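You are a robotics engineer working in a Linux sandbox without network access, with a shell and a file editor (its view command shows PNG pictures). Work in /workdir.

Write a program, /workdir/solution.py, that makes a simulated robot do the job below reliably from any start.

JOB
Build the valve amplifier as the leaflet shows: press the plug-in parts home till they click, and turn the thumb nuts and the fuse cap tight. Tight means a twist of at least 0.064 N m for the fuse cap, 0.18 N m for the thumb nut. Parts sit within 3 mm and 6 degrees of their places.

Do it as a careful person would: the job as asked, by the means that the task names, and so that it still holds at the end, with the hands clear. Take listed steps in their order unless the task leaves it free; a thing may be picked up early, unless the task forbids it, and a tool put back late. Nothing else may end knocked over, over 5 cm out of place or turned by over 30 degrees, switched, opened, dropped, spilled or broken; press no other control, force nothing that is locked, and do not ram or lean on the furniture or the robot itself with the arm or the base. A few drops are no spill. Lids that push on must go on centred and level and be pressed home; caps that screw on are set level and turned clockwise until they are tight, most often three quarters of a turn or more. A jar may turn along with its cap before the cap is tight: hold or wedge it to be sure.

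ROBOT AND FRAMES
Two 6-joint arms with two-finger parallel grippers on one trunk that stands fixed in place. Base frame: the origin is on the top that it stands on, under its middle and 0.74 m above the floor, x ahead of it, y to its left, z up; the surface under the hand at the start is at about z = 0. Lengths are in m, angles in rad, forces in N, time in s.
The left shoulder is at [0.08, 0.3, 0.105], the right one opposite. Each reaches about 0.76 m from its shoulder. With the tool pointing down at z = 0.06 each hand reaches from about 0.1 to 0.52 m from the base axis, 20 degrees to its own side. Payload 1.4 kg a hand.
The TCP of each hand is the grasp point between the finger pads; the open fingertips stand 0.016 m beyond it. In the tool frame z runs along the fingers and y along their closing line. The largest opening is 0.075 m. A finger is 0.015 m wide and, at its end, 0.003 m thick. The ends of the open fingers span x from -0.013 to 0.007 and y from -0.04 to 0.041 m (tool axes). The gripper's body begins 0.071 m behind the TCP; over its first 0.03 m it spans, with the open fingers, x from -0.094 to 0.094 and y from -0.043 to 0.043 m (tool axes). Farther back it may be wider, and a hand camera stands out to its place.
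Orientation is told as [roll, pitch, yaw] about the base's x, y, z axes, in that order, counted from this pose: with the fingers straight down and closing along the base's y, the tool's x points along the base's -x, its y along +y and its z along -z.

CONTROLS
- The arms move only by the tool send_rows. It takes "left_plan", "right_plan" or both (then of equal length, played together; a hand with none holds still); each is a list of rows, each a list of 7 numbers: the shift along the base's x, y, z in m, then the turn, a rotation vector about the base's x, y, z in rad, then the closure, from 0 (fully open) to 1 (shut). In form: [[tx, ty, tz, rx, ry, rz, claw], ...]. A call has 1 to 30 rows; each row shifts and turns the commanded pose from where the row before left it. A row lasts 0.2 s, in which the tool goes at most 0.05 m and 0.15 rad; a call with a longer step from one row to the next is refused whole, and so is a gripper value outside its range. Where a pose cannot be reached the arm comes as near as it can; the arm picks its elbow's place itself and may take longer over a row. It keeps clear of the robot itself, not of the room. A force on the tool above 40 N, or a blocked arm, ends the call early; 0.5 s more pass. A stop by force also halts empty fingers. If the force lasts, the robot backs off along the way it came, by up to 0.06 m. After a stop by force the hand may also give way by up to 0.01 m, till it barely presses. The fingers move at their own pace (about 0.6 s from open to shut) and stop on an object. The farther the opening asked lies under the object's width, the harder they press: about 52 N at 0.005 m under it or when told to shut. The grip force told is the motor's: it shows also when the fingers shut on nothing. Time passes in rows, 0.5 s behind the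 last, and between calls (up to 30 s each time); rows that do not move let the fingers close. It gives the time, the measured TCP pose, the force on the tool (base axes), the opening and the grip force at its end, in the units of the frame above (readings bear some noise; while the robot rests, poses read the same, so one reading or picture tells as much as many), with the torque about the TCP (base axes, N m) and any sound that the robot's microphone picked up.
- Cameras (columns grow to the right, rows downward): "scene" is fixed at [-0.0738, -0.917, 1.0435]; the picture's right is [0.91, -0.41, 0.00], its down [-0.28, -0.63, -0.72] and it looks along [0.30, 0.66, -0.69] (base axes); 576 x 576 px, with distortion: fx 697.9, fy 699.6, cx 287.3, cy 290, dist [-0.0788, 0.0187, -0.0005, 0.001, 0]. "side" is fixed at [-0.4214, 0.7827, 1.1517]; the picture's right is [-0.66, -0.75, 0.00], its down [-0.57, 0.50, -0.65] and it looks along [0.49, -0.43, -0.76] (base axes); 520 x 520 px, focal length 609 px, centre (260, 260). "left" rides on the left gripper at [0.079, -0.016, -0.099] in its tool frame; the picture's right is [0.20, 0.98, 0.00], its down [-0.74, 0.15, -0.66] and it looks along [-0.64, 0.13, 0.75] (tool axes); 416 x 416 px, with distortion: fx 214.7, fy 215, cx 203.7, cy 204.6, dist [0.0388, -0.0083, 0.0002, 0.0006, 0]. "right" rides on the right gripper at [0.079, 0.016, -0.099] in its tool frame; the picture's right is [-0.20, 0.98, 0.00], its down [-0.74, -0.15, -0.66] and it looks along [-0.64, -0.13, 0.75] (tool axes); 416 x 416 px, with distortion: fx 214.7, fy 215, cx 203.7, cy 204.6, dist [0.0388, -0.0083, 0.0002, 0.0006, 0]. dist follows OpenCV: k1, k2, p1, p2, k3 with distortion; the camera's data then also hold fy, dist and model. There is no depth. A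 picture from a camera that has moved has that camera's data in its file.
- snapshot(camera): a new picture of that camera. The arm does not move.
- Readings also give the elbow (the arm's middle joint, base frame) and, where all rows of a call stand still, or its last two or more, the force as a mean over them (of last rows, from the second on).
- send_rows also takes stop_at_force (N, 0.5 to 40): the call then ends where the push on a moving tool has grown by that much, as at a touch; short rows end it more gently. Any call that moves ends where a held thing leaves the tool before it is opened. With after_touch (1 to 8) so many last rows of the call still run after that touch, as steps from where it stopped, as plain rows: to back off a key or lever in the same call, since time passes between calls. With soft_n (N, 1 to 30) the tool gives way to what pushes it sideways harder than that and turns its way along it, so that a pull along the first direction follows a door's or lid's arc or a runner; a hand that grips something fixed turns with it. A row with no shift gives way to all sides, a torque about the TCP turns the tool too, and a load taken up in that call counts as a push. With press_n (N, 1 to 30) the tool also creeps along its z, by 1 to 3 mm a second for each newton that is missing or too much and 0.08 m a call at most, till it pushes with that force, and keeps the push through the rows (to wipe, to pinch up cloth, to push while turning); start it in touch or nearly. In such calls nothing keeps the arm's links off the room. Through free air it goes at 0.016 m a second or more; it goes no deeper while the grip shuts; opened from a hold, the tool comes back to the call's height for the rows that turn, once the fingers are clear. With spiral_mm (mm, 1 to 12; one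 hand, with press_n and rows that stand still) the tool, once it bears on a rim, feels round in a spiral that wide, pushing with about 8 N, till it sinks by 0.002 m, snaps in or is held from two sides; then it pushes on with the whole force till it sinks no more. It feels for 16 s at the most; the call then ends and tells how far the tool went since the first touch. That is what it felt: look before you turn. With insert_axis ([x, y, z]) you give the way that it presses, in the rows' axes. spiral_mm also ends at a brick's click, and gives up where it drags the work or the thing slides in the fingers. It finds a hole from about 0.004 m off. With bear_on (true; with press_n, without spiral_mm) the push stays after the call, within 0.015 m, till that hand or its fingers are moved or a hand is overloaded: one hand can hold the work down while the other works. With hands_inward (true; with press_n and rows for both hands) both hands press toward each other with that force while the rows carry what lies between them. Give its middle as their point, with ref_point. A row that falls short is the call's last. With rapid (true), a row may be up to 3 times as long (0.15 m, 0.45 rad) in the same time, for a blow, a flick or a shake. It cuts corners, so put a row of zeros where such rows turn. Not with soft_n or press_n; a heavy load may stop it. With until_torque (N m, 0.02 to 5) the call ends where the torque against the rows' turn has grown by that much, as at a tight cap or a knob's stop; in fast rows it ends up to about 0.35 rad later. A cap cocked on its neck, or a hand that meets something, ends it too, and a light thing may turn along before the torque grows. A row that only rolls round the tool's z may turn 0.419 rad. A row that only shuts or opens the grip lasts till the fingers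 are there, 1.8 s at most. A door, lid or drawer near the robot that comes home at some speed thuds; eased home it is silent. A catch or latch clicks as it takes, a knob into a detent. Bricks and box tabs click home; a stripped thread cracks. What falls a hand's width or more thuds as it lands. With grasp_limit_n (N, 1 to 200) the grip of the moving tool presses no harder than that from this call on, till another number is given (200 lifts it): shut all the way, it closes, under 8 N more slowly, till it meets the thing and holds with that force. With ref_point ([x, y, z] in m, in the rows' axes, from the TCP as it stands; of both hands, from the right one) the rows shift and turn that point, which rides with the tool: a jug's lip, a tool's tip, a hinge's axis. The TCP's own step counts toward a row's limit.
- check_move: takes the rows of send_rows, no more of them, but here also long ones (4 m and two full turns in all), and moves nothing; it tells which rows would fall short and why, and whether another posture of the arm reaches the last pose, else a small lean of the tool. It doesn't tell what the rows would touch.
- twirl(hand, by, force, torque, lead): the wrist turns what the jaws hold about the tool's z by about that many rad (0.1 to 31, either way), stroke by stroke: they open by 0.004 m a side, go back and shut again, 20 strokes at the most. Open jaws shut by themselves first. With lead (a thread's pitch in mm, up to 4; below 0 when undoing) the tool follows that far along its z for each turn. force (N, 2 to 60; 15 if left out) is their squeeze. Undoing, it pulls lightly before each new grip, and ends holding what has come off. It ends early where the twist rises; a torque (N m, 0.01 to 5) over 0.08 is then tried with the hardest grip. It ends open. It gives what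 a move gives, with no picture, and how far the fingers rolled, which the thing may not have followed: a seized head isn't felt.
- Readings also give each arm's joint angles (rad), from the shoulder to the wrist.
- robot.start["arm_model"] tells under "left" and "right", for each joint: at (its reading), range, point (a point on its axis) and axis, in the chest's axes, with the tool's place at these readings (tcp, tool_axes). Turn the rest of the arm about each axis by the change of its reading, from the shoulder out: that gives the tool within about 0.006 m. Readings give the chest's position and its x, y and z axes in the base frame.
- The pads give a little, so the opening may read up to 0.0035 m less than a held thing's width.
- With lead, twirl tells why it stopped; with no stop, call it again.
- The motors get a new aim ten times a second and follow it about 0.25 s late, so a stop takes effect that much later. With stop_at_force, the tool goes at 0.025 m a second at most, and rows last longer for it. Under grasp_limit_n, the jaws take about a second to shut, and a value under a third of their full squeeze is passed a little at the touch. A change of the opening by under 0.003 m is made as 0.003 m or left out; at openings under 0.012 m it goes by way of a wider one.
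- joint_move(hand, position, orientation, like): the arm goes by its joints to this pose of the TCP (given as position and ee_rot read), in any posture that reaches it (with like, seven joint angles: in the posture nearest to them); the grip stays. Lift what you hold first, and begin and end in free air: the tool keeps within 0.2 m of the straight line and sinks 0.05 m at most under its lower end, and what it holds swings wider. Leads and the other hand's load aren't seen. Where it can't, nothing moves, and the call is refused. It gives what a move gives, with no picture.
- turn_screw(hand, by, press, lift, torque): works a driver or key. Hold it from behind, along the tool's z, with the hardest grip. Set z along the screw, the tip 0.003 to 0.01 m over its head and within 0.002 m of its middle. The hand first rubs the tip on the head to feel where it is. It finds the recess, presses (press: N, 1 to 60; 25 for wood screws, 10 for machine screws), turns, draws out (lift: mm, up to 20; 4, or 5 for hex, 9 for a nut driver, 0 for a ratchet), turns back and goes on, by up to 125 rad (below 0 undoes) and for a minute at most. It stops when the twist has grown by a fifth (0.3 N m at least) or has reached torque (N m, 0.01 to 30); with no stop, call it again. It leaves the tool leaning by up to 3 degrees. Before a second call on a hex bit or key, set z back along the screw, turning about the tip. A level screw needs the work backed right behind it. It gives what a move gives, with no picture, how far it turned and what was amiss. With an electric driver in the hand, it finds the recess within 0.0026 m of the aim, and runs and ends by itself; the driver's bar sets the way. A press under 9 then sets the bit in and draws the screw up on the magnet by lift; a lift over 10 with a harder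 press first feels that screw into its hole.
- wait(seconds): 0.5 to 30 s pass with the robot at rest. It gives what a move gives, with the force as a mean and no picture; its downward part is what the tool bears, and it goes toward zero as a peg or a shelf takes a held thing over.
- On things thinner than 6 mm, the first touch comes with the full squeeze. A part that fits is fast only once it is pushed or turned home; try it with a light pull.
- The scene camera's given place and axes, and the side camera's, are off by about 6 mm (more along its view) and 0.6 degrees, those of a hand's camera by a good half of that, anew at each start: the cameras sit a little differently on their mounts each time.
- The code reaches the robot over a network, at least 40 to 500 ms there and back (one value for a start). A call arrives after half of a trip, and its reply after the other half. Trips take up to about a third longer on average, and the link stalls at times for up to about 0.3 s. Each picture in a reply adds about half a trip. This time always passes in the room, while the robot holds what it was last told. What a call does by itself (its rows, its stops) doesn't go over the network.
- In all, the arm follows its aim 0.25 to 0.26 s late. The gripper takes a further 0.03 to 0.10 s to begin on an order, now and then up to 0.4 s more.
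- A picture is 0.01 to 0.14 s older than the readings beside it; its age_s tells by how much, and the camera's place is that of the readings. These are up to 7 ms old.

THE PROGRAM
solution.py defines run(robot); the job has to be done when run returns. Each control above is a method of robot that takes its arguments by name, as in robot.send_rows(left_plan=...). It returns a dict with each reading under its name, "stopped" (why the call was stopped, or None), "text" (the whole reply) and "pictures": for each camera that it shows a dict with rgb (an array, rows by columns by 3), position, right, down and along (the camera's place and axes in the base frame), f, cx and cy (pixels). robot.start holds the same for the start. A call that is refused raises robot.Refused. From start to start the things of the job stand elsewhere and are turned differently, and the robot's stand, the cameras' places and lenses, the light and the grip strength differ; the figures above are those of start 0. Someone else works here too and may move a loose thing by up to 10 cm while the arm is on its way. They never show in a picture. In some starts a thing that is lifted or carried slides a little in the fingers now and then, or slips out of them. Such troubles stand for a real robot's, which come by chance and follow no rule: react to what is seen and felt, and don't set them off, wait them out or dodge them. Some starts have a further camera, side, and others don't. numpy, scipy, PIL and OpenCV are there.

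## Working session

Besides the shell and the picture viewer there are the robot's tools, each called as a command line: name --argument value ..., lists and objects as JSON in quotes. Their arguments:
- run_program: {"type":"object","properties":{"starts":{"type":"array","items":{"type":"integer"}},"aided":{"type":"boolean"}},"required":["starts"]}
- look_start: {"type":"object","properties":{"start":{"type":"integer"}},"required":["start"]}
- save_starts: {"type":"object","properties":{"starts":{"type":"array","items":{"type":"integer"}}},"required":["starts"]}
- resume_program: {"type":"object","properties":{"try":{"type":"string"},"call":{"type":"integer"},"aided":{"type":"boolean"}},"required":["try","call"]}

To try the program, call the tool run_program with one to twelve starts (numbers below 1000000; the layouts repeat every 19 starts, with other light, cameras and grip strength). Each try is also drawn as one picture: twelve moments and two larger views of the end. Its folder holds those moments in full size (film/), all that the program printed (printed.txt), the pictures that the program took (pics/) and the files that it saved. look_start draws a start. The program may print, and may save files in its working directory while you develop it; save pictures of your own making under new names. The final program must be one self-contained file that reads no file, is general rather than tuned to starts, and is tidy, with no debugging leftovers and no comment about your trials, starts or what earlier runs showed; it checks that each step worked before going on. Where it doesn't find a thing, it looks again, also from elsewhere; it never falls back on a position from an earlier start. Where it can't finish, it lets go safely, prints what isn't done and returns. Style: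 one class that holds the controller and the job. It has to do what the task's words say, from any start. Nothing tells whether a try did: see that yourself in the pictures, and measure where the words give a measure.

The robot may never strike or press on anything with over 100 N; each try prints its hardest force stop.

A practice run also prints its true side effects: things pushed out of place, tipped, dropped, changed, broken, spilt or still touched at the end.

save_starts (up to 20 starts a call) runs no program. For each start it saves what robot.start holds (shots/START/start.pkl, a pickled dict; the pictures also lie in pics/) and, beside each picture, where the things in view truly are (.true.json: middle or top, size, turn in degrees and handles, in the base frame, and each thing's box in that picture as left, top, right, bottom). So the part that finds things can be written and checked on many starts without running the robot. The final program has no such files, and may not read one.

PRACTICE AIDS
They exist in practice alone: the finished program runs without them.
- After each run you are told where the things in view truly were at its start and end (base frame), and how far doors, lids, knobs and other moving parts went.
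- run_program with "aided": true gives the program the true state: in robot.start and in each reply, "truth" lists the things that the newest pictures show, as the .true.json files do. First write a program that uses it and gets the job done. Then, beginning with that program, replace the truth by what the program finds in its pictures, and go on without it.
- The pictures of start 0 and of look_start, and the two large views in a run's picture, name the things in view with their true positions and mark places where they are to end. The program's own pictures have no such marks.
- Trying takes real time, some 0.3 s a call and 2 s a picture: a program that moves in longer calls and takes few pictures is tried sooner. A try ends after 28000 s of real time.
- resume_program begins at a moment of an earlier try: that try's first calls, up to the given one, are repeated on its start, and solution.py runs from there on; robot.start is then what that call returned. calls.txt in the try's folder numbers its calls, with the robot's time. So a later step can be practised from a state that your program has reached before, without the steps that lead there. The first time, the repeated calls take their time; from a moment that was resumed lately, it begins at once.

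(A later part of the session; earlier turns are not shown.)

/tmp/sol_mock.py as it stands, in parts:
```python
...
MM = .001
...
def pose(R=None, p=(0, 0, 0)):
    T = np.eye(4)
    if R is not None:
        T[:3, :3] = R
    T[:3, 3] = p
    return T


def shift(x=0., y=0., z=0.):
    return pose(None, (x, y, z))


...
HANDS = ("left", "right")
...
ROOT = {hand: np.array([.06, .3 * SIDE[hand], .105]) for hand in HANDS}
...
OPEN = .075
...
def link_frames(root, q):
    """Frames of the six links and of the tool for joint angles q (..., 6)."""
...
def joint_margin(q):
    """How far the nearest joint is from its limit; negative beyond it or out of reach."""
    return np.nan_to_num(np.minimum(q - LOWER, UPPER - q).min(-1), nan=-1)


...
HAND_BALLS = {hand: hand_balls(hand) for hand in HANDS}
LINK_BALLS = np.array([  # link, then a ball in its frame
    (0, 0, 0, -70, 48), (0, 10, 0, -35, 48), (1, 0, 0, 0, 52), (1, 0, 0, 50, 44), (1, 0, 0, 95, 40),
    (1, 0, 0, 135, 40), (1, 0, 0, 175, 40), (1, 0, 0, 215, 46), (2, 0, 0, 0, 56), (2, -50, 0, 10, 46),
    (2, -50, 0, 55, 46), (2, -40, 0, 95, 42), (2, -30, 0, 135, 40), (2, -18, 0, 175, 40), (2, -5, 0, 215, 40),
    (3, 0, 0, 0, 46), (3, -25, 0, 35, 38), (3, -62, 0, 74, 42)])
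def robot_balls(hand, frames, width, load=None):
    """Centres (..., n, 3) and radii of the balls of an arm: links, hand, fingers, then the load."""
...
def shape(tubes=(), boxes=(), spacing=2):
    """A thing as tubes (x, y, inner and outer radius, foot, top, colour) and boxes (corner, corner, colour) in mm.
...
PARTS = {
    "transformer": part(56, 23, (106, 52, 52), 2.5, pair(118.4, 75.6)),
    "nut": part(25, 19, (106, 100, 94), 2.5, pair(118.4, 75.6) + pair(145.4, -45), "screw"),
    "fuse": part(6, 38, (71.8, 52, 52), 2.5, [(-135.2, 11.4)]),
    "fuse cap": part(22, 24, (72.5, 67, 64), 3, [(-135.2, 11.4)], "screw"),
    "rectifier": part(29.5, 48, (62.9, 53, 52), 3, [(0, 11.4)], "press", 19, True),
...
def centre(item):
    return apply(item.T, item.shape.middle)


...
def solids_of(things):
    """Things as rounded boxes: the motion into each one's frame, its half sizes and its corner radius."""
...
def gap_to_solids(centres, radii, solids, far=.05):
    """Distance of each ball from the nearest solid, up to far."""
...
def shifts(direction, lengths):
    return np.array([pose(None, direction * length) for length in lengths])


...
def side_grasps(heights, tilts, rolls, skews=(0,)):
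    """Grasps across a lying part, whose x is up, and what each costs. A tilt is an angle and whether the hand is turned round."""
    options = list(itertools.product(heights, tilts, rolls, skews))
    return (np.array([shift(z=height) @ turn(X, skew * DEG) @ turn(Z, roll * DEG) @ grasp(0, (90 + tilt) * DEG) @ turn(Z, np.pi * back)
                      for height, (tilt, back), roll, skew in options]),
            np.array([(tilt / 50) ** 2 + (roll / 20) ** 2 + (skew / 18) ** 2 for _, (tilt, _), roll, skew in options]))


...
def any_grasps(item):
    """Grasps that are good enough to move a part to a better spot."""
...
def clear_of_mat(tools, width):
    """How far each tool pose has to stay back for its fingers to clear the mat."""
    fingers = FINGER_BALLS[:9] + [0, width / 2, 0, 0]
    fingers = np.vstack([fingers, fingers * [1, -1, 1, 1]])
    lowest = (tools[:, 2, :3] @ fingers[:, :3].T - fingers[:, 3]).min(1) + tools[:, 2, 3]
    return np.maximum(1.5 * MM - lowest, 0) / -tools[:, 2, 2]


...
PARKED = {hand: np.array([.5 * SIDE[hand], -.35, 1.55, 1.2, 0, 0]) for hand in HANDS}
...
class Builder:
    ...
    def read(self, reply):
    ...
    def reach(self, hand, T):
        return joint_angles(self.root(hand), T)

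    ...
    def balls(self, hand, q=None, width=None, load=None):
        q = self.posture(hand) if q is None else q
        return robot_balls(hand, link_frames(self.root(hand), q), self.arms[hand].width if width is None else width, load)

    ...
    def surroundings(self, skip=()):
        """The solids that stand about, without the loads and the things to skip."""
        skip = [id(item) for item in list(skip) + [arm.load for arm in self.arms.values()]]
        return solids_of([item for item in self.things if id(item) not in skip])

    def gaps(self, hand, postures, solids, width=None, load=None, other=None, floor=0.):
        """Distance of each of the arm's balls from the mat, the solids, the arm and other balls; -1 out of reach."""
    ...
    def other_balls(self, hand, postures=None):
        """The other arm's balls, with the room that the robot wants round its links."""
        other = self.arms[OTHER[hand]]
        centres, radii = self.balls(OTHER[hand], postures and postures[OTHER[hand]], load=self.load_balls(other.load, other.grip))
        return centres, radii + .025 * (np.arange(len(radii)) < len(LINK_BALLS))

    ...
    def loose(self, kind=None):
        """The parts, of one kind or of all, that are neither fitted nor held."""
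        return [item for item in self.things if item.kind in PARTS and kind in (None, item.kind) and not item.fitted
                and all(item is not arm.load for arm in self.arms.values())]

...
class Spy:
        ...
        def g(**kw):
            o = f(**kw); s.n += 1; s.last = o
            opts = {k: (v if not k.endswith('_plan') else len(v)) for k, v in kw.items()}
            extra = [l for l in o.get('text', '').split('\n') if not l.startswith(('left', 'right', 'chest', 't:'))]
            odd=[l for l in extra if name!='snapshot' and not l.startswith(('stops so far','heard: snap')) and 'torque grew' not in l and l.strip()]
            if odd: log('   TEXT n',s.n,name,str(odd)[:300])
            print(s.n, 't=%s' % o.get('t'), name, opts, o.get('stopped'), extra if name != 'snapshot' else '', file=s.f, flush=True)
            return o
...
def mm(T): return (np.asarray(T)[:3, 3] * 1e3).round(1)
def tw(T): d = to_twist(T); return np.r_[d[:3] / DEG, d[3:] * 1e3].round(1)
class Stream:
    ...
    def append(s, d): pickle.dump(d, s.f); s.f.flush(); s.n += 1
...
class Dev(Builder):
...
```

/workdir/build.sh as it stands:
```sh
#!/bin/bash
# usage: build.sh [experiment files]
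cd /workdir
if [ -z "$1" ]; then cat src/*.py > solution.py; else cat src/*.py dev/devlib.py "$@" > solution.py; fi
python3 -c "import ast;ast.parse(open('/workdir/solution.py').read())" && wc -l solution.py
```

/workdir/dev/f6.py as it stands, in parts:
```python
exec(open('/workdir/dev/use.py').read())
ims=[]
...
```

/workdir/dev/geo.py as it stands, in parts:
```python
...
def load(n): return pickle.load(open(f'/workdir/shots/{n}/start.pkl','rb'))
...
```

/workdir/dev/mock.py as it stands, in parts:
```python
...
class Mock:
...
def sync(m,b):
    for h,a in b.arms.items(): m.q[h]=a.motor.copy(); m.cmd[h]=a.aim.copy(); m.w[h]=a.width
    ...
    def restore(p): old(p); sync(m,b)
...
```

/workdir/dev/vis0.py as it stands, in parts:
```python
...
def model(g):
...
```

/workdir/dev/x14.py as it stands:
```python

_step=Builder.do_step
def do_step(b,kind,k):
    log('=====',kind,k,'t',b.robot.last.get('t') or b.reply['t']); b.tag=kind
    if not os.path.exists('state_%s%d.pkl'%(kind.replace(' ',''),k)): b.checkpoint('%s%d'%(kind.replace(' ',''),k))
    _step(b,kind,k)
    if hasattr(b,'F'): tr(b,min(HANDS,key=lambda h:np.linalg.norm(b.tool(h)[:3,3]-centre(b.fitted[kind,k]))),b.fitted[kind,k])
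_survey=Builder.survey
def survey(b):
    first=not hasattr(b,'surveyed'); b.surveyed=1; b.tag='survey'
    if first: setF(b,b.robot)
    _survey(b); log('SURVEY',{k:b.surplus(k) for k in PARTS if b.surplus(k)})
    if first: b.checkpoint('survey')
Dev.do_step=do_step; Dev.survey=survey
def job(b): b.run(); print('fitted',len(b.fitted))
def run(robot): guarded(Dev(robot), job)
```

```bash
cd /workdir; cat dev/x15.py; cat dev/ed.py; cat dev/use.py; cat dev/m1.sh; cat dev/m1.py; ls runs/029*; ls dev
```

```text
def job(b):
    h='left'; R=b.robot._r; rng=np.random.default_rng(start_no()); out=[]; t0=time.time()
    root=pose(None,ROOT[h]); T0=link_frames(root,b.arms[h].motor)[6]; shown=0
    while len(out)<420 and time.time()-t0<420:
        a=rng.uniform(-1.9,1.9); r=rng.uniform(.06,.24); z=rng.uniform(.012,.09)
        p=ROOT[h]*[1,1,0]+[r*np.cos(a),r*np.sin(a),z]
        T=pose(None,p)@from_twist([*rng.normal(size=2)*.35,0,0,0,0])@turn(Z,rng.uniform(-np.pi,np.pi))@DOWN
        q=joint_angles(root,T)
        if joint_margin(q)<.05: continue
        if b.clearance(h,[q],b.surroundings(),OPEN)[0]<0: continue
        q1=joint_angles(root,shift(z=.1)@T)
        if joint_margin(q1)<.02: continue
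        Q=np.vstack([np.linspace(b.arms[h].motor,q1,7),q]); P=link_frames(root,Q)[:,6]
        rows=np.c_[np.diff(P[:,:3,3],axis=0),Rotation.from_matrix(P[1:,:3,:3]@P[:-1,:3,:3].transpose(0,2,1)).as_rotvec(),np.zeros(7)]
        o=R.check_move(left_plan=rows.tolist()); out.append((q,T,o['text']))
        if shown<12 and 'short' in o['text']: shown+=1; log(q.round(2).tolist(),mm(T),o['text'][:500],list(o.keys()))
    pickle.dump(out,open('probe.pkl','wb')); print(len(out))
def run(robot): guarded(Dev(robot), job)
import sys
def sub(f,a,b,n=1):
    p='/workdir/src/'+f if not f.startswith(('/','dev')) else f; s=open(p).read()
    assert s.count(a)>=1,(f,a[:60]); assert n==0 or s.count(a)==n,(f,a[:60],s.count(a))
    open(p,'w').write(s.replace(a,b))
def between(f,start,end,new):
    p='/workdir/src/'+f; s=open(p).read(); i=s.index(start); j=s.index(end,i+1) if end else len(s)
    open(p,'w').write(s[:i]+new+s[j:])
import sys,time,pickle,json,glob
exec(''.join(open(f).read() for f in sorted(glob.glob('/workdir/src/*.py'))))
np.set_printoptions(precision=1, suppress=True, linewidth=200)
def mm(T): return (np.asarray(T)[:3, 3] * 1e3).round(1)
def tw(T): d = to_twist(T); return np.r_[d[:3] / DEG, d[3:] * 1e3].round(1)
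def dev(run): return pickle.load(open(glob.glob(f'/workdir/runs/{run}*/dev.pkl')[0],'rb'))
def view_of(d):
    n=len(d['rgb']); return Record(camera=d['camera'],image=cv2.GaussianBlur(d['rgb'].astype(np.float32),(0,0),.6),lens=Record(**d['lens']),T=d['T'],mask=np.unpackbits(d['mask']).reshape(n,n))
def things_of(d): return [thing(k,T) for k,T in d['things']]
def sheet(ims,cols=4,name='/workdir/v/b.png'):
    ims=list(ims); cols=min(cols,len(ims))
    while len(ims)%cols: ims.append(ims[0]*0)
    cv2.imwrite(name,np.vstack([np.hstack(ims[i:i+cols]) for i in range(0,len(ims),cols)])[...,::-1])
def lab(im,t):
    im=np.ascontiguousarray(im); cv2.putText(im,str(t),(4,16),0,.5,(255,255,0),1); return im
def crop(d,at,half=50,size=400,things=(),gam=.8,text=None):
    """zoom on a world point, with the things' edges"""
    v=view_of(d); c=project(v.lens,apply(inverse(v.T),at)) if len(at)==3 else np.array(at,float); k=size/2/half
    M=np.array([[k,0,size/2-k*c[0]],[0,k,size/2-k*c[1]]]); im=cv2.warpAffine((255*(d['rgb']/255.)**gam).astype(np.uint8),M,(size,size),flags=cv2.INTER_CUBIC)
    for t in things:
        e=expected_edges(v,t,[o for o in things if o is not t])
        if e:
            for p in e.pixels@M[:,:2].T+M[:,2]: cv2.circle(im,(int(round(p[0])),int(round(p[1]))),1,(0,255,0),-1)
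    return lab(im,text if text is not None else f"{d['n']} {d['tag']}")

def views(run,start=''):
    f=open(glob.glob(f'/workdir/runs/{run}_start{start or ("*" if start=="" else 0)}/views.pkl')[0],'rb'); out=[]
    while True:
        try: out.append(pickle.load(f))
        except EOFError: return out
_v0=view_of
def view_of(d):
    v=_v0(d); v.mask[int(.69*len(v.mask)):]*=d['camera'] not in HANDS; v.mat=d['mat'] if 'mat' in d else mat_tint(v.image,v.mask,MAT); v.rgb=d['rgb']; return v
exec(open('/workdir/dev/xlib.py').read().split('def truth_of')[0]); 
def truth_parts(ch,start):
    b=Record(chassis=ch); P=truth_things(b,start%19)
    for t in P:
        if abs(t.T[2,2])<.5:
            c=centre(t); ax=t.T[:3,2]
            if 'valve' in t.kind: ax=-t.T[:3,1]
            if t.kind=='capacitor': ax=-ax
            t.T=along(ax,c,Z)@shift(*-t.shape.middle)
    return P
cd /workdir; cp solution.py /tmp/sol_mock.py; A=(); B=(); i=0; for s in "$@"; do if (( i%2 )); then B+=($s); else A+=($s); fi; i=$((i+1)); done
export OMP_NUM_THREADS=1 OPENBLAS_NUM_THREADS=1 SOL=/tmp/sol_mock.py
python3 dev/m1.py "${A[@]}" > /tmp/o1 2>&1 & python3 dev/m1.py "${B[@]}" > /tmp/o2 2>&1; wait; cat /tmp/o1 /tmp/o2 | sort -n
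# offline planning over layouts with the stand-in: m1.py layouts...
__name__='x'; exec(open('/workdir/dev/mock.py').read())
def fake(b):
    b.locate=lambda item,view:True; b.check_load=lambda h,v:0; b.sight=lambda h:0; b.look=lambda c:0; b.survey=b.search=lambda *a:0
    def inspect(it): it.known_end=True
    b.inspect=inspect
    def feel_in(h,P): b.glide(h,b.aim_at(h,shift(z=PARTS[b.arms[h].load.kind].entry-.005)@P)); return True
    def slide_down(h,P): b.glide(h,b.aim_at(h,shift(z=PARTS[b.arms[h].load.kind].rest)@P)); return b.height(h)
    old=b.travel
    def travel(h,goal,margin=.012,**kw):
        try: old(h,goal,margin,**kw)
        except RuntimeError:
            if os.environ.get('D'):
                a=b.arms[h]; W=max(a.width,OPEN*(1-a.claw)); print('   TRAVEL',h,margin,a.load and a.load.kind)
                for q in (b.posture(h),goal):
                    g=b.gaps(h,[q],b.surroundings(),W,b.load_balls(a.load,a.grip),b.other_balls(h))[0]; k=g.argmin(); c,r=b.balls(h,q,W,b.load_balls(a.load,a.grip))
                    d=[(round(gap_to_solids(c[k+3][None],r[k+3],solids_of([t]))[0]*1e3),t.kind) for t in b.things if t is not a.load]
                    print('     q',q.round(2).tolist(),'jm %.2f'%joint_margin(q-a.model.zero),'tcp',mm(link_frames(b.root(h),q)[6]),'gap %.1f'%(g.min()*1e3),'ball',k+3,c[k+3]*1e3,min(d))
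            raise
    b.travel=travel
    b.feel_in=lambda h,P: slide_down(h,P)>0
for L in map(int,sys.argv[1:]):
    m=Mock(); b=Dev(m); m.b=b; b.restore(f'/workdir/dev/states/{L}.pkl'); sync(m,b); fake(b); notes=[]; b.note=lambda *a:notes.append(a); t0=time.time(); out=[]
    for kind,k in STEPS:
        P=b.chassis.T@shift(*PARTS[kind].places[k]); notes.clear(); s=''
        try:
            h=b.fetch(kind,P); it=b.arms[h].load; b.insert(h,P)
            if PARTS[kind].fix=='screw': p=b.plan_strokes(it,P); s=' %s%d@%d'%(p.hand[0],5*len(p.tools),round(math.asin(p.lean[2,0])/DEG))
        except RuntimeError as e:
            import traceback; s=' !!'+str(e)+str([f.name for f in traceback.extract_tb(e.__traceback__)][1:]); b.checkpoint(f'fail_{L}_{kind[:3]}{k}')
            for a in b.arms.values():
                if a.load: b.forget([a.load]); a.load=None
            b.things.append(thing(kind,shift(z=PARTS[kind].seat)@P)); b.things[-1].fitted=True
            for hh in HANDS: m.q[hh]=m.cmd[hh]=PARKED[hh].copy(); m.w[hh]=OPEN; b.arms[hh].claw=0; b.read(m.out()); b.arms[hh].aim=b.arms[hh].motor
        f=notes[0][2]; best=min(f.values(),key=lambda x:x[1]); r=[n[2] for n in notes if n[0]=='route']; rl=[n[2] for n in notes if n[0] in('relay','spot')]; br=[n[2] for n in notes if n[0]=='bring']
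        if rl: out.append('R'*(len(rl)//2)+''.join('(%s %s)'%(n[1],n[2][1]) for n in notes if n[0]=='relay' and n[2][1]>5))
        if best[1]>2.5 or '!!' in s or (s and int(s[2:].split('@')[0])<100) or (r and r[-1][1]>4) or (br and br[0]>2): out.append(f" {kind}{k} fit{best[1]} route{r[-1][1] if r else ''} bring{br}{s};")
    print(L,'%.0fs'%m.t,'cpu %.0f'%(time.time()-t0),''.join(out).replace('np.float64','').replace("'",''),flush=True)
runs/029_start57:
calls.txt
calls_log.txt
dev.pkl
film
film.png
log.txt
pics
printed.txt
probe.pkl
solution.py
views.pkl

runs/029_start58:
calls.txt
calls_log.txt
dev.pkl
film
film.png
log.txt
pics
printed.txt
probe.pkl
solution.py
views.pkl

runs/029_start59:
calls.txt
calls_log.txt
dev.pkl
film
film.png
log.txt
pics
printed.txt
probe.pkl
solution.py
views.pkl

runs/029_start60:
calls.txt
calls_log.txt
dev.pkl
film
film.png
log.txt
pics
printed.txt
probe.pkl
solution.py
views.pkl
ba0.py
ba1.py
ba2.py
cal16.pkl
cal17.pkl
cal18.pkl
devlib.py
e1.py
e2.py
e3.py
ed.py
f1.py
f2.py
f3.py
f3.sh
f4.py
f4b.py
f5.py
f6.py
geo.py
hull.py
hullv.pkl
ins.py
kin1.py
kin2.py
kin3.py
kin4.py
lib0.py
m1.py
m1.sh
m2.py
m3.py
mock.py
mosaic.py
occ.npy
poses18.pkl
poses18b.pkl
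prs.py
sheet.py
states
t1.py
t2.py
t3.py
t4.py
use.py
views.pkl
vis0.py
x1.py
x10.py
x11.py
x12.py
x13.py
x14.py
x15.py
x2.py
x3.py
x4.py
x5.py
x6.py
x7.py
x8.py
x9.py
xlib.py
zoom.py
```

View /workdir/start0/pics/000_scene.png

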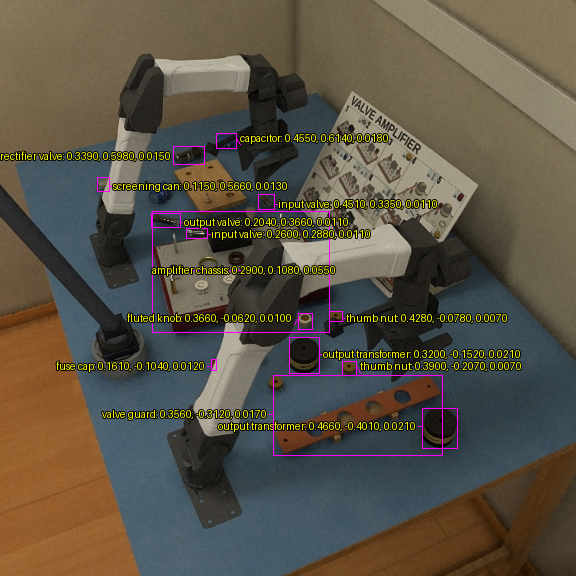

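```bash
cd /workdir; cat > /tmp/k1.py <<'E'
exec(open('/workdir/dev/use.py').read())
import re
D=[d for f in sorted(glob.glob('/workdir/runs/029*/probe.pkl')) for d in pickle.load(open(f,'rb'))]
import collections
print(collections.Counter(re.sub(r'[\d.]+','#',d[2])[:200] for d in D).most_common(6))
Q=np.array([d[0] for d in D]); bad=np.array(["robot's body" in d[2] for d in D]); ok=np.array(['every row' in d[2] for d in D])
root=pose(None,ROOT['left']); F=link_frames(root,Q); C,R=robot_balls('left',F,OPEN); C=C[:,len(LINK_BALLS):]; R=R[len(LINK_BALLS):]
use=bad|ok; C=C[use]-[.06,.3,0]; y=bad[use]; print(use.sum(),y.sum())
def box(p):
    x0,x1,hy,h=p; o=np.stack([np.maximum(x0-C[...,0],C[...,0]-x1),abs(C[...,1])-hy,C[...,2]-h],-1)
    return (np.linalg.norm(np.maximum(o,0),axis=-1)+np.minimum(o.max(-1),0)-R).min(1)
from scipy.optimize import differential_evolution as de
def loss(g): return np.log1p(np.exp(np.clip(np.where(y,g,-g)/.002,-30,30))).clip(0,4).sum()
r=de(lambda p:loss(box(p)),[(-.1,0),(0,.12),(.05,.16),(0,.15)],seed=0,maxiter=40,popsize=10); g=box(r.x); print(r.x*1e3,r.fun,'miss',((g>0)&y).sum(),'false',((g<0)&~y).sum()); print(np.sort(g[y])[-20:]*1e3, np.sort(g[~y])[:20]*1e3)
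pickle.dump((C,R,y,F[use][:,6]),open('/tmp/k.pkl','wb'))
E
timeout 500 python3 /tmp/k1.py
```

```text
[('every row is in reach', 1572), ("left hand would fall short: row # (row #: the arm would meet the robot's body; short by # m and # rad; no clear posture reaches the last pose from here)", 35), ("left hand would fall short: row # (row #: the arm would meet the robot's body; short by # m and # rad; no clear posture reaches the last pose from here; it does with the tool turned by [-#, #, -#] rad", 13), ("left hand would fall short: row # (row #: the arm would meet the robot's body; short by # m and # rad; no clear posture reaches the last pose from here; it does with the tool turned by [#, #, -#] rad ", 12), ("left hand would fall short: row # (row #: the arm would meet the robot's body; short by # m and # rad; another posture of the arm reaches the last pose)", 12), ("left hand would fall short: row # (row #: the arm would meet the robot's body; short by # m and # rad; no clear posture reaches the last pose from here; it does with the tool turned by [#, #, #] rad a", 9)]
1680 108
[-30.7  30.5 107.5  52.4] 109.11809077786046 miss 25 false 4
[10.3 11.1 12.  12.9 17.2 20.2 23.4 23.5 25.3 27.  28.6 29.5 31.2 33.3 34.1 36.6 37.4 37.4 38.7 46. ] [-14.6  -1.1  -1.   -0.6   0.    0.6   0.7   1.1   1.1   1.4   1.7   2.    2.2   2.6   3.1   3.5   3.5   3.7   3.8   4.2]
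```

```bash
cd /workdir; cat > /tmp/k2.py <<'E'
exec(open('/workdir/dev/use.py').read())
import re
D=[d for f in sorted(glob.glob('/workdir/runs/029*/probe.pkl')) for d in pickle.load(open(f,'rb'))]
Q=np.array([d[0] for d in D]); y=np.array(["robot's body" in d[2] for d in D])
root=pose(None,ROOT['left']); F=link_frames(root,Q); C0,R0=robot_balls('left',F,OPEN); n=len(LINK_BALLS); C=C0[:,n:]-[.06,.3,0]; R=R0[n:]
def boxd(C,p):
    x0,x1,hy,h=p; o=np.stack([np.maximum(x0-C[...,0],C[...,0]-x1),abs(C[...,1])-hy,C[...,2]-h],-1)
    return (np.linalg.norm(np.maximum(o,0),axis=-1)+np.minimum(o.max(-1),0)-R)
g=boxd(C,np.array([-30.7,30.5,107.5,52.4])*MM); k=g.argmin(1); g=g.min(1)
own=np.linalg.norm(C0[:,n:,None]-C0[:,None,:12],axis=-1)-R[:,None]-R0[:12]
np.set_printoptions(precision=2)
for i in np.nonzero(y&(g>0))[0]:
    a,bb=np.unravel_index(own[i].argmin(),own[i].shape)
    print('%.0f'%(g[i]*1e3),'ball',k[i],(C[i,k[i]]*1e3).round(),'tcp',(F[i,6,:3,3]-[.06,.3,0]).round(3)*1e3,'q',Q[i],'own %.0f'%(own[i].min()*1e3),a,bb,re.findall(r'row (\d+):.*?short by ([\d.]+) m',D[i][2]))
o=own.min((1,2)); print('ok own',np.sort(o[~y])[:30]*1e3, len(HAND_BALLS['left']))
E
timeout 500 python3 /tmp/k2.py
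```

```text
1 ball 49 [ -8. 111.  63.] tcp [ 15. 166.  43.] q [ 1.48 -0.9   2.72  0.8   0.22 -0.98] own 18 11 2 [('7', '0.01')]
1 ball 67 [ -31. -112.   56.] tcp [ -22. -155.   63.] q [-2.11 -0.81  2.61  1.    0.12  1.21] own 6 87 2 [('7', '0.003')]
29 ball 83 [ 72. -32.  62.] tcp [157.  40.  56.] q [-0.55 -0.64  2.69  1.02  0.49  1.38] own 4 84 2 [('7', '0.056')]
20 ball 81 [ 61. 105.  54.] tcp [100. 144.  19.] q [ 0.32 -0.41  2.71  0.86  0.41  1.72] own 13 83 1 [('7', '0.077')]
13 ball 17 [50. 73. 85.] tcp [126. -35.  42.] q [ 0.18 -0.65  2.61  1.07 -0.57  1.15] own 0 87 2 [('7', '0.003')]
25 ball 17 [ 81. -10.  29.] tcp [165. 100.  34.] q [-0.13 -0.44  2.73  0.56  0.94 -0.54] own 9 17 0 [('7', '0.087')]
39 ball 37 [ 70. -88.  70.] tcp [  99. -114.   86.] q [ 0.12 -0.7   2.63  1.11 -0.67 -0.65] own 1 54 2 [('7', '0.006')]
37 ball 49 [ 74. -50.  71.] tcp [ 92. -99.  37.] q [-0.63 -0.65  2.6   0.98  0.04 -0.86] own 2 54 2 [('7', '0.014')]
37 ball 50 [77. 19. 74.] tcp [169. -34.  41.] q [ 0.35 -0.52  2.62  1.   -0.29 -1.8 ] own 1 50 2 [('7', '0.05')]
1 ball 45 [ 39. -92.  54.] tcp [  54. -142.   45.] q [-0.55 -0.69  2.69  0.93 -0.37 -0.91] own 8 54 2 [('7', '0.021')]
24 ball 72 [ 60. 111.  48.] tcp [ 93. 142.  28.] q [ 0.38 -0.29  2.57  1.03  0.34  1.73] own 8 83 2 [('7', '0.04')]
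46 ball 87 [ 69. -50.  98.] tcp [137. -66.  68.] q [-0.53 -1.01  2.65  0.96 -0.15  1.02] own 0 87 2 [('7', '0.021')]
29 ball 85 [ -50. -138.   74.] tcp [   2. -204.   51.] q [-2.16 -0.17  2.45  0.92  0.51  1.12] own 61 87 2 [('6', '0.05')]
34 ball 53 [ -12. -151.   71.] tcp [ -51. -217.   47.] q [-1.31 -0.44  2.63  0.64 -0.41 -1.32] own 72 53 2 [('7', '0.003')]
33 ball 70 [ -59. -132.   59.] tcp [ -49. -173.   60.] q [-2.25 -0.19  2.32  1.05  0.29  0.59] own 40 17 3 [('5', '0.005')]
12 ball 15 [  56. -114.   66.] tcp [172. -67.  33.] q [-1.19 -0.28  2.72  0.81  0.65  1.42] own 32 83 1 [('7', '0.031')]
17 ball 17 [-10. 105.  95.] tcp [109.  76.  29.] q [ 0.76 -0.63  2.62  0.99 -0.35  1.1 ] own 2 87 2 [('7', '0.036')]
10 ball 54 [ 53. -73.  61.] tcp [  79. -138.   31.] q [-0.37 -0.66  2.75  0.82 -0.42 -0.97] own 16 11 2 [('7', '0.016')]
0 ball 50 [28. 79. 66.] tcp [134. 112.  72.] q [ 1.45 -0.89  2.74  0.96 -0.51 -1.51] own 8 5 2 [('7', '0.044')]
31 ball 82 [ -45. -139.   76.] tcp [ -32. -192.   45.] q [-2.21 -0.14  2.38  0.96  0.34  0.92] own 59 87 2 [('5', '0.003')]
11 ball 45 [ 49. -77.  51.] tcp [  57. -122.   25.] q [-0.84 -0.45  2.58  0.98 -0.02 -0.98] own 6 54 2 [('7', '0.043')]
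23 ball 50 [66. 49. 63.] tcp [173.  20.  67.] q [ 0.8  -0.97  2.77  0.94 -0.44 -1.58] own 5 5 2 [('7', '0.05')]
27 ball 84 [71. 16. 59.] tcp [127.  94.  41.] q [-0.1  -0.77  2.77  0.97  0.4   1.48] own 2 3 2 [('7', '0.085')]
37 ball 83 [ 75. -38.  75.] tcp [178.   3.  72.] q [-0.45 -1.05  2.75  0.93  0.23  1.74] own 4 0 2 [('7', '0.043')]
9 ball 17 [55. 57. 76.] tcp [171.  -7.  33.] q [-0.37 -0.97  2.83  0.66  0.18  0.61] own 0 20 2 [('7', '0.021')]
ok own [0.04 0.05 0.11 0.49 0.58 0.79 0.81 1.   1.02 1.19 1.38 1.44 1.6  1.61 1.7  1.73 1.74 1.8  1.85 1.9  1.91 2.03 2.3  2.33 2.33 2.34 2.58 2.64 2.65 2.83] 22
```

```bash
cd /workdir; cat lg.sh; grep -n "TROUBLE\|=====\|TEXT\|relay\|route\|spot\|SURVEY\|blob" runs/028_start68/log.txt | cut -c1-220 | sed -n '/input valve 0/,$p' | head -70; cat runs/028_start68/printed.txt | tail -20; cat dev/m3.py
```

```text
#!/bin/bash
# lg.sh NNN_startS [width]: the log from the survey's end on
sed -n '/CHECKPOINT survey/,$p' /workdir/runs/$1*/log.txt | grep -v "^   blob\|^  blob" | sed "s/array//g; s/np.float64//g; s/np.float32//g; s/  */ /g; s/[][(),']//g; s/tool err//; s/truth in chassis/TR/" | cut -c1-${2:-200}
225:===== input valve 0 t 1270.6
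228:   route input valve ('left', np.float64(0.3))
230:   route input valve ('left', np.float64(0.3))
246:===== input valve 1 t 1392.3
249:   route input valve (None, inf)
251:   route input valve (None, inf)
252:   relay input valve ('left', inf)
253:   relay input valve ('left', inf)
254:TROUBLE n 751 no hand gets hold of the input valve ['do_step', 'do_step', 'fetch', 'relay']
255:  blob [135. 288.] 768 ('input valve', 906, np.float64(1.77), 0)
256:===== input valve 1 t 1439.9
258:   route input valve (None, inf)
260:   route input valve (None, inf)
261:   relay input valve ('left', inf)
262:   relay input valve ('left', inf)
263:TROUBLE n 774 no hand gets hold of the input valve ['do_step', 'do_step', 'fetch', 'relay']
264:  blob [135.8 289.1] 804 ('input valve', 1170, np.float64(1.77), 0)
265:===== input valve 1 t 1497.5
267:   route input valve (None, inf)
270:   route input valve (None, inf)
271:   relay input valve ('left', inf)
272:   relay input valve ('left', inf)
273:TROUBLE n 802 no hand gets hold of the input valve ['do_step', 'do_step', 'fetch', 'relay']
274:  blob [134.2 286.7] 600 ('input valve', 1107, np.float64(1.57), 0)
275:===== input valve 1 t 1563.3
277:   route input valve (None, inf)
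279:   route input valve (None, inf)
280:   relay input valve ('left', inf)
281:   relay input valve ('left', inf)
282:TROUBLE n 823 no hand gets hold of the input valve ['do_step', 'do_step', 'fetch', 'relay']
283:  blob [136.4 286.6] 704 ('input valve', 1197, np.float64(1.7), 0)
284:===== input valve 1 t 1613.9
286:   route input valve (None, inf)
288:   route input valve (None, inf)
289:   relay input valve ('left', inf)
290:   relay input valve ('left', np.float64(4.9))
293:TROUBLE n 854 the left hand missed the input valve ['do_step', 'do_step', 'fetch', 'relay', 'pick_up', 'close_on']
294:  blob [135.5 287.4] 776 ('input valve', 1154, np.float64(1.78), 0)
295:===== input valve 1 t 1685.4
297:   route input valve (None, inf)
299:   route input valve (None, inf)
300:   relay input valve ('left', inf)
301:   relay input valve ('left', inf)
302:TROUBLE n 881 no hand gets hold of the input valve ['do_step', 'do_step', 'fetch', 'relay']
303:  blob [134.2 286.2] 708 ('input valve', 769, np.float64(1.65), 0)
304:===== input valve 1 t 1737.0
306:   route input valve (None, inf)
308:   route input valve (None, inf)
309:   relay input valve ('left', inf)
310:   relay input valve ('left', inf)
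311:TROUBLE n 904 no hand gets hold of the input valve ['do_step', 'do_step', 'fetch', 'relay']
312:  blob [134.9 288.9] 748 ('input valve', 1090, np.float64(1.64), 0)
313:===== input valve 1 t 1784.9
315:   route input valve (None, inf)
317:   route input valve (None, inf)
318:   relay input valve ('left', inf)
319:   relay input valve ('left', inf)
320:TROUBLE n 923 no hand gets hold of the input valve ['do_step', 'do_step', 'fetch', 'relay']
Trouble: the right hand misses the nut that it is to turn.
Trouble: the right hand misses the nut that it is to turn.
Trouble: no hand gets hold of the input valve.
Trouble: no hand gets hold of the input valve.
Trouble: no hand gets hold of the input valve.
Trouble: no hand gets hold of the input valve.
Trouble: the left hand missed the input valve.
Trouble: no hand gets hold of the input valve.
Trouble: no hand gets hold of the input valve.
Trouble: no hand gets hold of the input valve.
Not done: input valve 2, output valve 1, output valve 2, can 1, can 2, guard 1, nut 3, nut 4, knob 1, knob 2
fitted 10
wall 1852 cpu 79 calls 925 pics 190
# why can a part not be picked: m3.py layout:kind:k ...
__name__='x'; exec(open('/workdir/dev/mock.py').read())
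for a in sys.argv[1:]:
    L,kind,k=a.split(':'); m=Mock(); b=Dev(m); m.b=b; b.restore(f'/tmp/mock/state_fail_{L}_{kind[:3]}{k}.pkl'); sync(m,b)
    print(a,'chassis',mm(b.chassis.T),'room',mm(b.room.T))
    for it in b.loose(kind):
        print(' at',centre(it)*1e3,'axis',it.T[:3,2].round(2).tolist(),sorted((round(gap_to_solids(centre(it)[None],0,solids_of([t]),1.)[0]*1e3),t.kind) for t in b.things if t is not it)[:3])
        G,c=any_grasps(it)
        for h in HANDS:
            W=PARTS[kind].width+.008; back=clear_of_mat(it.T@G,W); tools=(it.T@G@shifts(-Z,back))[:,None]; lines=np.concatenate([tools@shifts(-Z,(0,.015,.045)),shift(z=.04)@tools],1)
            q=b.reach(h,lines); jm=joint_margin(q-b.arms[h].model.zero).min(1); ok=(jm>0)&(back<.0135)
            if not ok.any(): print('  ',h,'unreachable',jm.max().round(2)); continue
            links=[p[:18] for p in b.other_balls(h,PARKED)]
            g=b.gaps(h,q[ok],b.surroundings([it]),W,other=links,floor=-.006).min(1); i=g.min(1).argmax(); j=g[i].argmin()
            print('  ',h,'n',ok.sum(),'best gap %.1f'%(g[i].min()*1e3),'ball',j+3,'jm %.2f'%jm[ok][i],'q',q[ok][i,0].round(2).tolist(), 'by line',(b.gaps(h,q[ok][i],b.surroundings([it]),W,other=links,floor=-.006).min(1)*1e3))
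```

```bash
cd /workdir; grep -n "input valve" runs/028_start68/log.txt | head -12 | cut -c1-200; grep -n "TEXT" runs/028_start68/log.txt | cut -c1-250; python3 - <<'E'
import json,numpy as np,glob
for s in range(19):
    T={}
    for f in glob.glob(f'/workdir/shots/{s}/pics/*.true.json'):
        for t in json.load(open(f))['things']: T[(t['name'],round(t['centre'][0],2),round(t['centre'][1],2))]=t
    o=sorted((round(1e3*np.hypot(t['centre'][0]-.06,abs(t['centre'][1])-.3)),t['name'],[round(1e3*v) for v in t['centre'][:2]]) for t in T.values())
    print(s,o[:2])
E
```

```text
17:  blob [133.2 287.2] 660 ('input valve', 671, np.float64(1.19), 0)
18:  blob [134.7 -84.4] 652 ('input valve', 1094, np.float64(1.51), 0)
225:===== input valve 0 t 1270.6
227:   fits input valve {'left': (6, np.float64(3.3)), 'right': (0, np.float64(0.3))}
228:   route input valve ('left', np.float64(0.3))
229:   ends input valve 1.4143463708311352
230:   route input valve ('left', np.float64(0.3))
231:   locate input valve (np.float64(1.82), np.float64(1.0))
232:   pick fit input valve [-0.   0.   6.3  1.5  0.8 -0. ] 0.41 83
233:   in hand input valve [-0.  -0.6 -0.2  3.7 -0.1  0.9] 0.34 64
234:   in hand input valve [ 0.   0.5  0.5  0.3  1.6 -0.5] 0.31 64
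235:   in hand input valve [ 0.  -0.2  0.   0.4 -0.3  0. ] 0.22 54
100:   TEXT n 315 send_rows ['stopped in row 1 (right hand): the force on the tool passed its limit at 57 N (the readings are from after the stop); the commanded pose is now the measured one']
0 [(158, 'output valve', [204, 366]), (200, 'input valve', [260, 288])]
1 [(145, 'input valve', [64, 445]), (160, 'rectifier valve', [164, 421])]
2 [(149, 'thumb nut', [141, -175]), (195, 'fuse cap', [201, -165])]
3 [(143, 'screening can', [170, 209]), (163, 'input valve', [187, 402])]
4 [(107, 'input valve', [162, 267]), (112, 'output valve', [137, 382])]
5 [(175, 'output valve', [72, -125]), (187, 'rectifier valve', [191, 167])]
6 [(129, 'fluted knob', [143, -399]), (151, 'fuse cap', [102, -445])]
7 [(176, 'fluted knob', [111, -468]), (194, 'input valve', [207, 173])]
8 [(106, 'rectifier valve', [166, 303]), (240, 'valve guard', [283, -212])]
9 [(105, 'output valve', [151, 352]), (170, 'input valve', [132, 454])]
10 [(108, 'output valve', [152, 357]), (127, 'thumb nut', [161, 223])]
11 [(85, 'input valve', [142, 279]), (110, 'fuse cap', [163, -339])]
12 [(128, 'thumb nut', [117, -185]), (146, 'rectifier valve', [38, 444])]
13 [(120, 'screening can', [167, 245]), (163, 'output valve', [105, 143])]
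14 [(158, 'input valve', [71, -142]), (248, 'amplifier chassis', [306, -265])]
15 [(178, 'output valve', [238, 296]), (198, 'thumb nut', [138, -482])]
16 [(104, 'output valve', [163, 283]), (202, 'screening can', [255, 249])]
17 [(129, 'screening can', [184, 265]), (161, 'fluted knob', [208, -237])]
18 [(104, 'capacitor', [157, 338]), (185, 'input valve', [243, 270])]
```

```bash
cd /workdir; cat dev/mock.py; ./build.sh dev/xlib.py dev/x14.py; grep CHECKPOINT runs/028_start68/log.txt | tail -3; cat > /tmp/k3.py <<'E'
__name__='x'; exec(open('/workdir/dev/mock.py').read())
m=Mock(); b=Dev(m); m.b=b; b.restore('/workdir/runs/028_start68/state_inputvalve1.pkl'); sync(m,b); kind='input valve'
print('chassis',mm(b.chassis.T),tw(b.chassis.T))
for it in b.loose(kind):
    print(' at',centre(it)*1e3,'axis',it.T[:3,2].round(2).tolist(),sorted((round(gap_to_solids(centre(it)[None],0,solids_of([t]),1.)[0]*1e3),t.kind) for t in b.things if t is not it)[:4])
    G,c=any_grasps(it)
    for h in HANDS:
        W=PARTS[kind].width+.008; back=clear_of_mat(it.T@G,W); tools=(it.T@G@shifts(-Z,back))[:,None]; lines=np.concatenate([tools@shifts(-Z,(0,.015,.045)),shift(z=.025)@tools],1)
        q=b.reach(h,lines); jm=joint_margin(q-b.arms[h].model.zero).min(1); ok=(jm>0)&(back<.0135)
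        print(h,len(G),ok.sum())
        if not ok.any(): print('  ',h,'unreachable',jm.max().round(2)); continue
        links=[p[:18] for p in b.other_balls(h,PARKED)]; links[1]=links[1]-.025
        g=b.gaps(h,q[ok],b.surroundings([it]),W,other=links,floor=-.006).min(1)
        for i in np.argsort(-g.min(1))[:4]:
            j=g[i].argmin(); print('  ',h,'best gap %.1f'%(g[i].min()*1e3),'ball',j+3,'jm %.2f'%jm[ok][i],'q',q[ok][i,0].round(2).tolist(), 'by line',(b.gaps(h,q[ok][i],b.surroundings([it]),W,other=links,floor=-.006).min(1)*1e3))
E
python3 /tmp/k3.py
```

```text
# runs solution.py's job on a kinematic stand-in; usage: mock.py [state.pkl]
import sys,os,pickle
os.makedirs('/tmp/mock',exist_ok=True); os.chdir('/tmp/mock')
exec(open(os.environ.get('SOL','/workdir/solution.py')).read())
class Mock:
    Refused=KeyError
    def __init__(s,start=16):
        d=pickle.load(open(f'/workdir/shots/{start}/start.pkl','rb')); s.pics=d['pictures']; s.b=None; s.t=0; s.rows=0
        s.q={h:np.array([0,.433,1.274,1.426,0,0.]) for h in HANDS}; s.cmd=dict(s.q); s.w={h:OPEN for h in HANDS}; s.start={**s.out(),'pictures':s.pics}
    def out(s,text=''):
        o=dict(stopped=None,text=text,t=s.t,pictures={},truth=None)
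        for h,q in s.q.items():
            k=-SIDE[h]; T=link_frames(pose(None,ROOT[h]),q)[6]
            o.update({h+'_joint angles':[k*q[0],q[1],0,q[2],q[3],np.pi/2-k*q[4],k*q[5]],h+'_position':T[:3,3],h+'_ee_rot':Rotation.from_matrix(T[:3,:3]@DOWN[:3,:3].T).as_euler('xyz'),
                      h+'_width':s.w[h],h+'_contact_force':[0,0,0.],h+'_ft_torque':[0,0,0.],h+'_grip_force':0})
        return o
    def send_rows(s,left_plan=None,right_plan=None,**kw):
        for h,rows in (('left',left_plan),('right',right_plan)):
            if not rows: continue
            assert len(rows)<=30; k=3 if kw.get('rapid') else 1
            T=link_frames(pose(None,ROOT[h]),s.cmd[h])[6]
            for r in rows:
                assert np.linalg.norm(r[:3])<=.05*k and np.linalg.norm(r[3:6])<=.15*k and 0<=r[6]<=1,r
                T=pose(from_twist([*r[3:6],0,0,0])[:3,:3]@T[:3,:3],T[:3,3]+r[:3]); q=joint_angles(pose(None,ROOT[h]),T)
                if joint_margin(q)<-.1 and os.environ.get('V'): print('MOCK out of range',h,q)
                if np.isnan(q).any(): continue
                s.cmd[h]=q; s.q[h]=np.clip(s.q[h],q-FRICTION,q+FRICTION)
            w=OPEN*(1-rows[-1][6]); s.t+=.2*len(rows)+.8
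            if w<.001:
                if s.w[h]>.001 and not s.b.arms[h].load:
                    p=s.b.tool(h)[:3,3]; t=min([t for t in s.b.things if t.kind in PARTS],key=lambda t:gap_to_solids(p[None],0,solids_of([t]),1.)[0]); s.w[h]=PARTS[t.kind].width
                elif s.b.arms[h].load: s.w[h]=PARTS[s.b.arms[h].load.kind].width
            else: s.w[h]=w
        return s.out('heard: snap')
    def snapshot(s,camera):
        o=s.out(); o['pictures']={camera:{**s.pics[camera],'rgb':s.pics[camera]['rgb']*0}}; return o
    def wait(s,seconds): return s.out()
def sync(m,b):
    for h,a in b.arms.items(): m.q[h]=a.motor.copy(); m.cmd[h]=a.aim.copy(); m.w[h]=a.width
if __name__=='__main__':
    m=Mock(); b=Dev(m); m.b=b; old=b.restore
    def restore(p): old(p); sync(m,b)
    b.restore=restore; guarded(b,job); print('sim time %.0f'%m.t)
2221 solution.py
CHECKPOINT capacitor1 call 634
CHECKPOINT inputvalve0 call 686
CHECKPOINT inputvalve1 call 746
chassis [ 316.8 -165.8    0. ] [   0.     0.   -89.4  316.8 -165.8    0. ]
 at [132.  282.   10.7] axis [-0.25, -0.97, 0.0] [(29, 'stand'), (146, 'rack'), (229, 'can'), (230, 'can')]
left 2970 1146
   left best gap 1.0 ball 67 jm 0.20 q [0.37, 0.1, 2.44, 1.2, -0.03, -0.57] by line [ 6.2 11.7 19.1  1. ]
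   left best gap 0.7 ball 100 jm 0.20 q [-0.89, 0.09, 2.44, 1.2, 0.02, 0.58] by line [ 0.8  6.8 17.4  0.7]
   left best gap -2.0 ball 67 jm 0.20 q [0.35, 0.09, 2.46, 1.2, -0.05, -0.59] by line [ 4.7  9.8 16.8 -2. ]
   left best gap -2.3 ball 100 jm 0.20 q [-0.86, 0.07, 2.46, 1.2, 0.04, 0.6] by line [ 3.4  8.8 16.5 -2.3]
right 2970 183
   right best gap -1.3 ball 35 jm 0.93 q [1.38, 0.65, 1.63, -0.04, 0.13, 0.26] by line [-1.3  8.  26.4 -0.7]
   right best gap -1.3 ball 35 jm 0.74 q [1.29, 0.76, 1.41, 0.19, 0.53, -0.11] by line [-1.3  8.  26.5  3. ]
   right best gap -2.6 ball 68 jm 0.74 q [1.29, 0.79, 1.37, 0.21, 0.53, -0.11] by line [-2.6  8.  26.5 -0.4]
   right best gap -4.2 ball 60 jm 0.93 q [1.38, 0.67, 1.59, -0.02, 0.13, 0.26] by line [-3.1  4.  22.7 -4.2]
```

```bash
cd /workdir; cat > /tmp/k4.py <<'E'
__name__='x'; exec(open('/workdir/dev/mock.py').read())
m=Mock(); b=Dev(m); m.b=b; b.restore('/workdir/runs/028_start68/state_inputvalve1.pkl'); sync(m,b); kind='input valve'
b.things.append(Record(kind='stand',T=np.eye(4),shape=shape([],[((29,y-108,0),(91,y+108,53),'black') for y in (-300,300)])))
it=b.loose(kind)[0]
middle=it.shape.middle[2]
G,c=side_grasps(middle+np.array([0,-8,8,-16,16])*MM, itertools.product(range(-60, 61, 10), (0, 1)), range(-40, 41, 8), (0, -25, 25))
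for h,PK in (('left',PARKED),('right',PARKED),('right',{'left':np.array([1.7,.1,1.3,1.2,0,0])}),('right',{'left':np.array([2.2,.1,1.3,1.2,0,0])})):
        W=PARTS[kind].width+.008; back=clear_of_mat(it.T@G,W); tools=(it.T@G@shifts(-Z,back))[:,None]; lines=np.concatenate([tools@shifts(-Z,(0,.015,.045)),shift(z=.025)@tools],1)
        q=b.reach(h,lines); jm=joint_margin(q-b.arms[h].model.zero).min(1); ok=(jm>0)&(back<.0135)&(abs(G[:,2,1])*.04<.008)
        print(h,len(G),ok.sum())
        links=[p[:18] for p in b.other_balls(h,PK)]; links[1]=links[1]-.025
        g=b.gaps(h,q[ok],b.surroundings([it]),W,other=links,floor=-.006); g=g[...,:]; gg=g.min(1)
        sc=np.where(np.arange(gg.shape[1])+3>=40,gg+0,gg)
        for i in np.argsort(-gg.min(1))[:4]:
            j=gg[i].argmin(); cc,r=b.balls(h,q[ok][i,0],W); print('  ',h,'best gap %.1f'%(gg[i].min()*1e3),'ball',j+3,cc[j+3]*1e3,'jm %.2f'%jm[ok][i],'q',q[ok][i,0].round(2).tolist(), 'by line',g[i].min(1)*1e3,'back',back[ok][i].round(4),'z',tools[ok][i,0,:3,2].round(2).tolist())
E
python3 /tmp/k4.py
```

```text
left 4290 398
   left best gap -7.5 ball 67 [132.2 326.7  61. ] jm 0.21 q [0.68, 0.05, 2.5, 1.19, -0.1, -0.67] by line [-0.4  2.6 11.6 -7.5] back 0.0119 z [-0.36, -0.42, -0.83]
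   left best gap -7.7 ball 101 [188.7 392.1   5.8] jm 0.23 q [0.84, 0.18, 2.5, 1.17, -0.19, -0.45] by line [-7.7  3.6 13.5 -5.9] back 0.0095 z [-0.27, -0.6, -0.76]
   left best gap -9.0 ball 103 [ 94.8 202.   55.4] jm 0.21 q [-1.2, 0.03, 2.5, 1.19, 0.09, 0.68] by line [-9.  -6.8 11.3 -7.9] back 0.0119 z [-0.1, 0.54, -0.83]
   left best gap -9.3 ball 67 [137.9 307.7  69.2] jm 0.17 q [0.33, -0.14, 2.51, 1.23, 0.07, -1.04] by line [-5.3 -1.4  9.3 -9.3] back 0.0131 z [-0.43, -0.07, -0.9]
right 4290 89
   right best gap -1.3 ball 35 [ 78.2 127.   23.7] jm 0.93 q [1.38, 0.64, 1.65, -0.05, 0.13, 0.26] by line [-1.3  4.7 12.5  1. ] back 0.0128 z [0.02, 0.79, -0.62]
   right best gap -3.4 ball 60 [123.  269.   69.8] jm 0.93 q [1.38, 0.67, 1.6, -0.03, 0.13, 0.26] by line [-2.3  4.9 14.3 -3.4] back 0.0128 z [0.02, 0.79, -0.62]
   right best gap -6.4 ball 69 [127.7 269.2 107.3] jm 0.88 q [1.37, 0.74, 1.37, 0.3, 0.18, 0.23] by line [-6.4  1.1 18.7 -5.6] back 0.0123 z [-0.04, 0.68, -0.74]
   right best gap -7.0 ball 60 [125.  276.7  69.8] jm 0.93 q [1.38, 0.7, 1.55, -0.01, 0.13, 0.26] by line [-6.4  0.3 16.2 -7. ] back 0.0128 z [0.02, 0.79, -0.62]
right 4290 89
   right best gap 4.1 ball 41 [112.9 270.9  14.7] jm 0.88 q [1.37, 0.74, 1.37, 0.3, 0.18, 0.23] by line [ 4.9  9.7 18.7  4.1] back 0.0123 z [-0.04, 0.68, -0.74]
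   right best gap 3.8 ball 40 [113.9 273.7  15.8] jm 0.47 q [1.36, 0.91, 1.0, 0.69, 0.22, 0.18] by line [ 4.3  8.8 22.6  3.8] back 0.0119 z [-0.1, 0.54, -0.83]
   right best gap 1.9 ball 42 [113.6 276.2  12.6] jm 0.38 q [1.36, 0.95, 0.92, 0.72, 0.22, 0.18] by line [ 3.2  6.5 21.2  1.9] back 0.0119 z [-0.1, 0.54, -0.83]
   right best gap 1.9 ball 42 [113.7 276.3  12.6] jm 0.82 q [1.37, 0.77, 1.32, 0.33, 0.18, 0.23] by line [ 3.6  7.  20.6  1.9] back 0.0123 z [-0.04, 0.68, -0.74]
right 4290 89
   right best gap 4.1 ball 41 [112.9 270.9  14.7] jm 0.88 q [1.37, 0.74, 1.37, 0.3, 0.18, 0.23] by line [ 4.9  9.7 18.7  4.1] back 0.0123 z [-0.04, 0.68, -0.74]
   right best gap 3.8 ball 40 [113.9 273.7  15.8] jm 0.47 q [1.36, 0.91, 1.0, 0.69, 0.22, 0.18] by line [ 4.3  8.8 22.6  3.8] back 0.0119 z [-0.1, 0.54, -0.83]
   right best gap 1.9 ball 42 [113.6 276.2  12.6] jm 0.38 q [1.36, 0.95, 0.92, 0.72, 0.22, 0.18] by line [ 3.2  6.5 21.2  1.9] back 0.0119 z [-0.1, 0.54, -0.83]
   right best gap 1.9 ball 42 [113.7 276.3  12.6] jm 0.82 q [1.37, 0.77, 1.32, 0.33, 0.18, 0.23] by line [ 3.6  7.  20.6  1.9] back 0.0123 z [-0.04, 0.68, -0.74]
```

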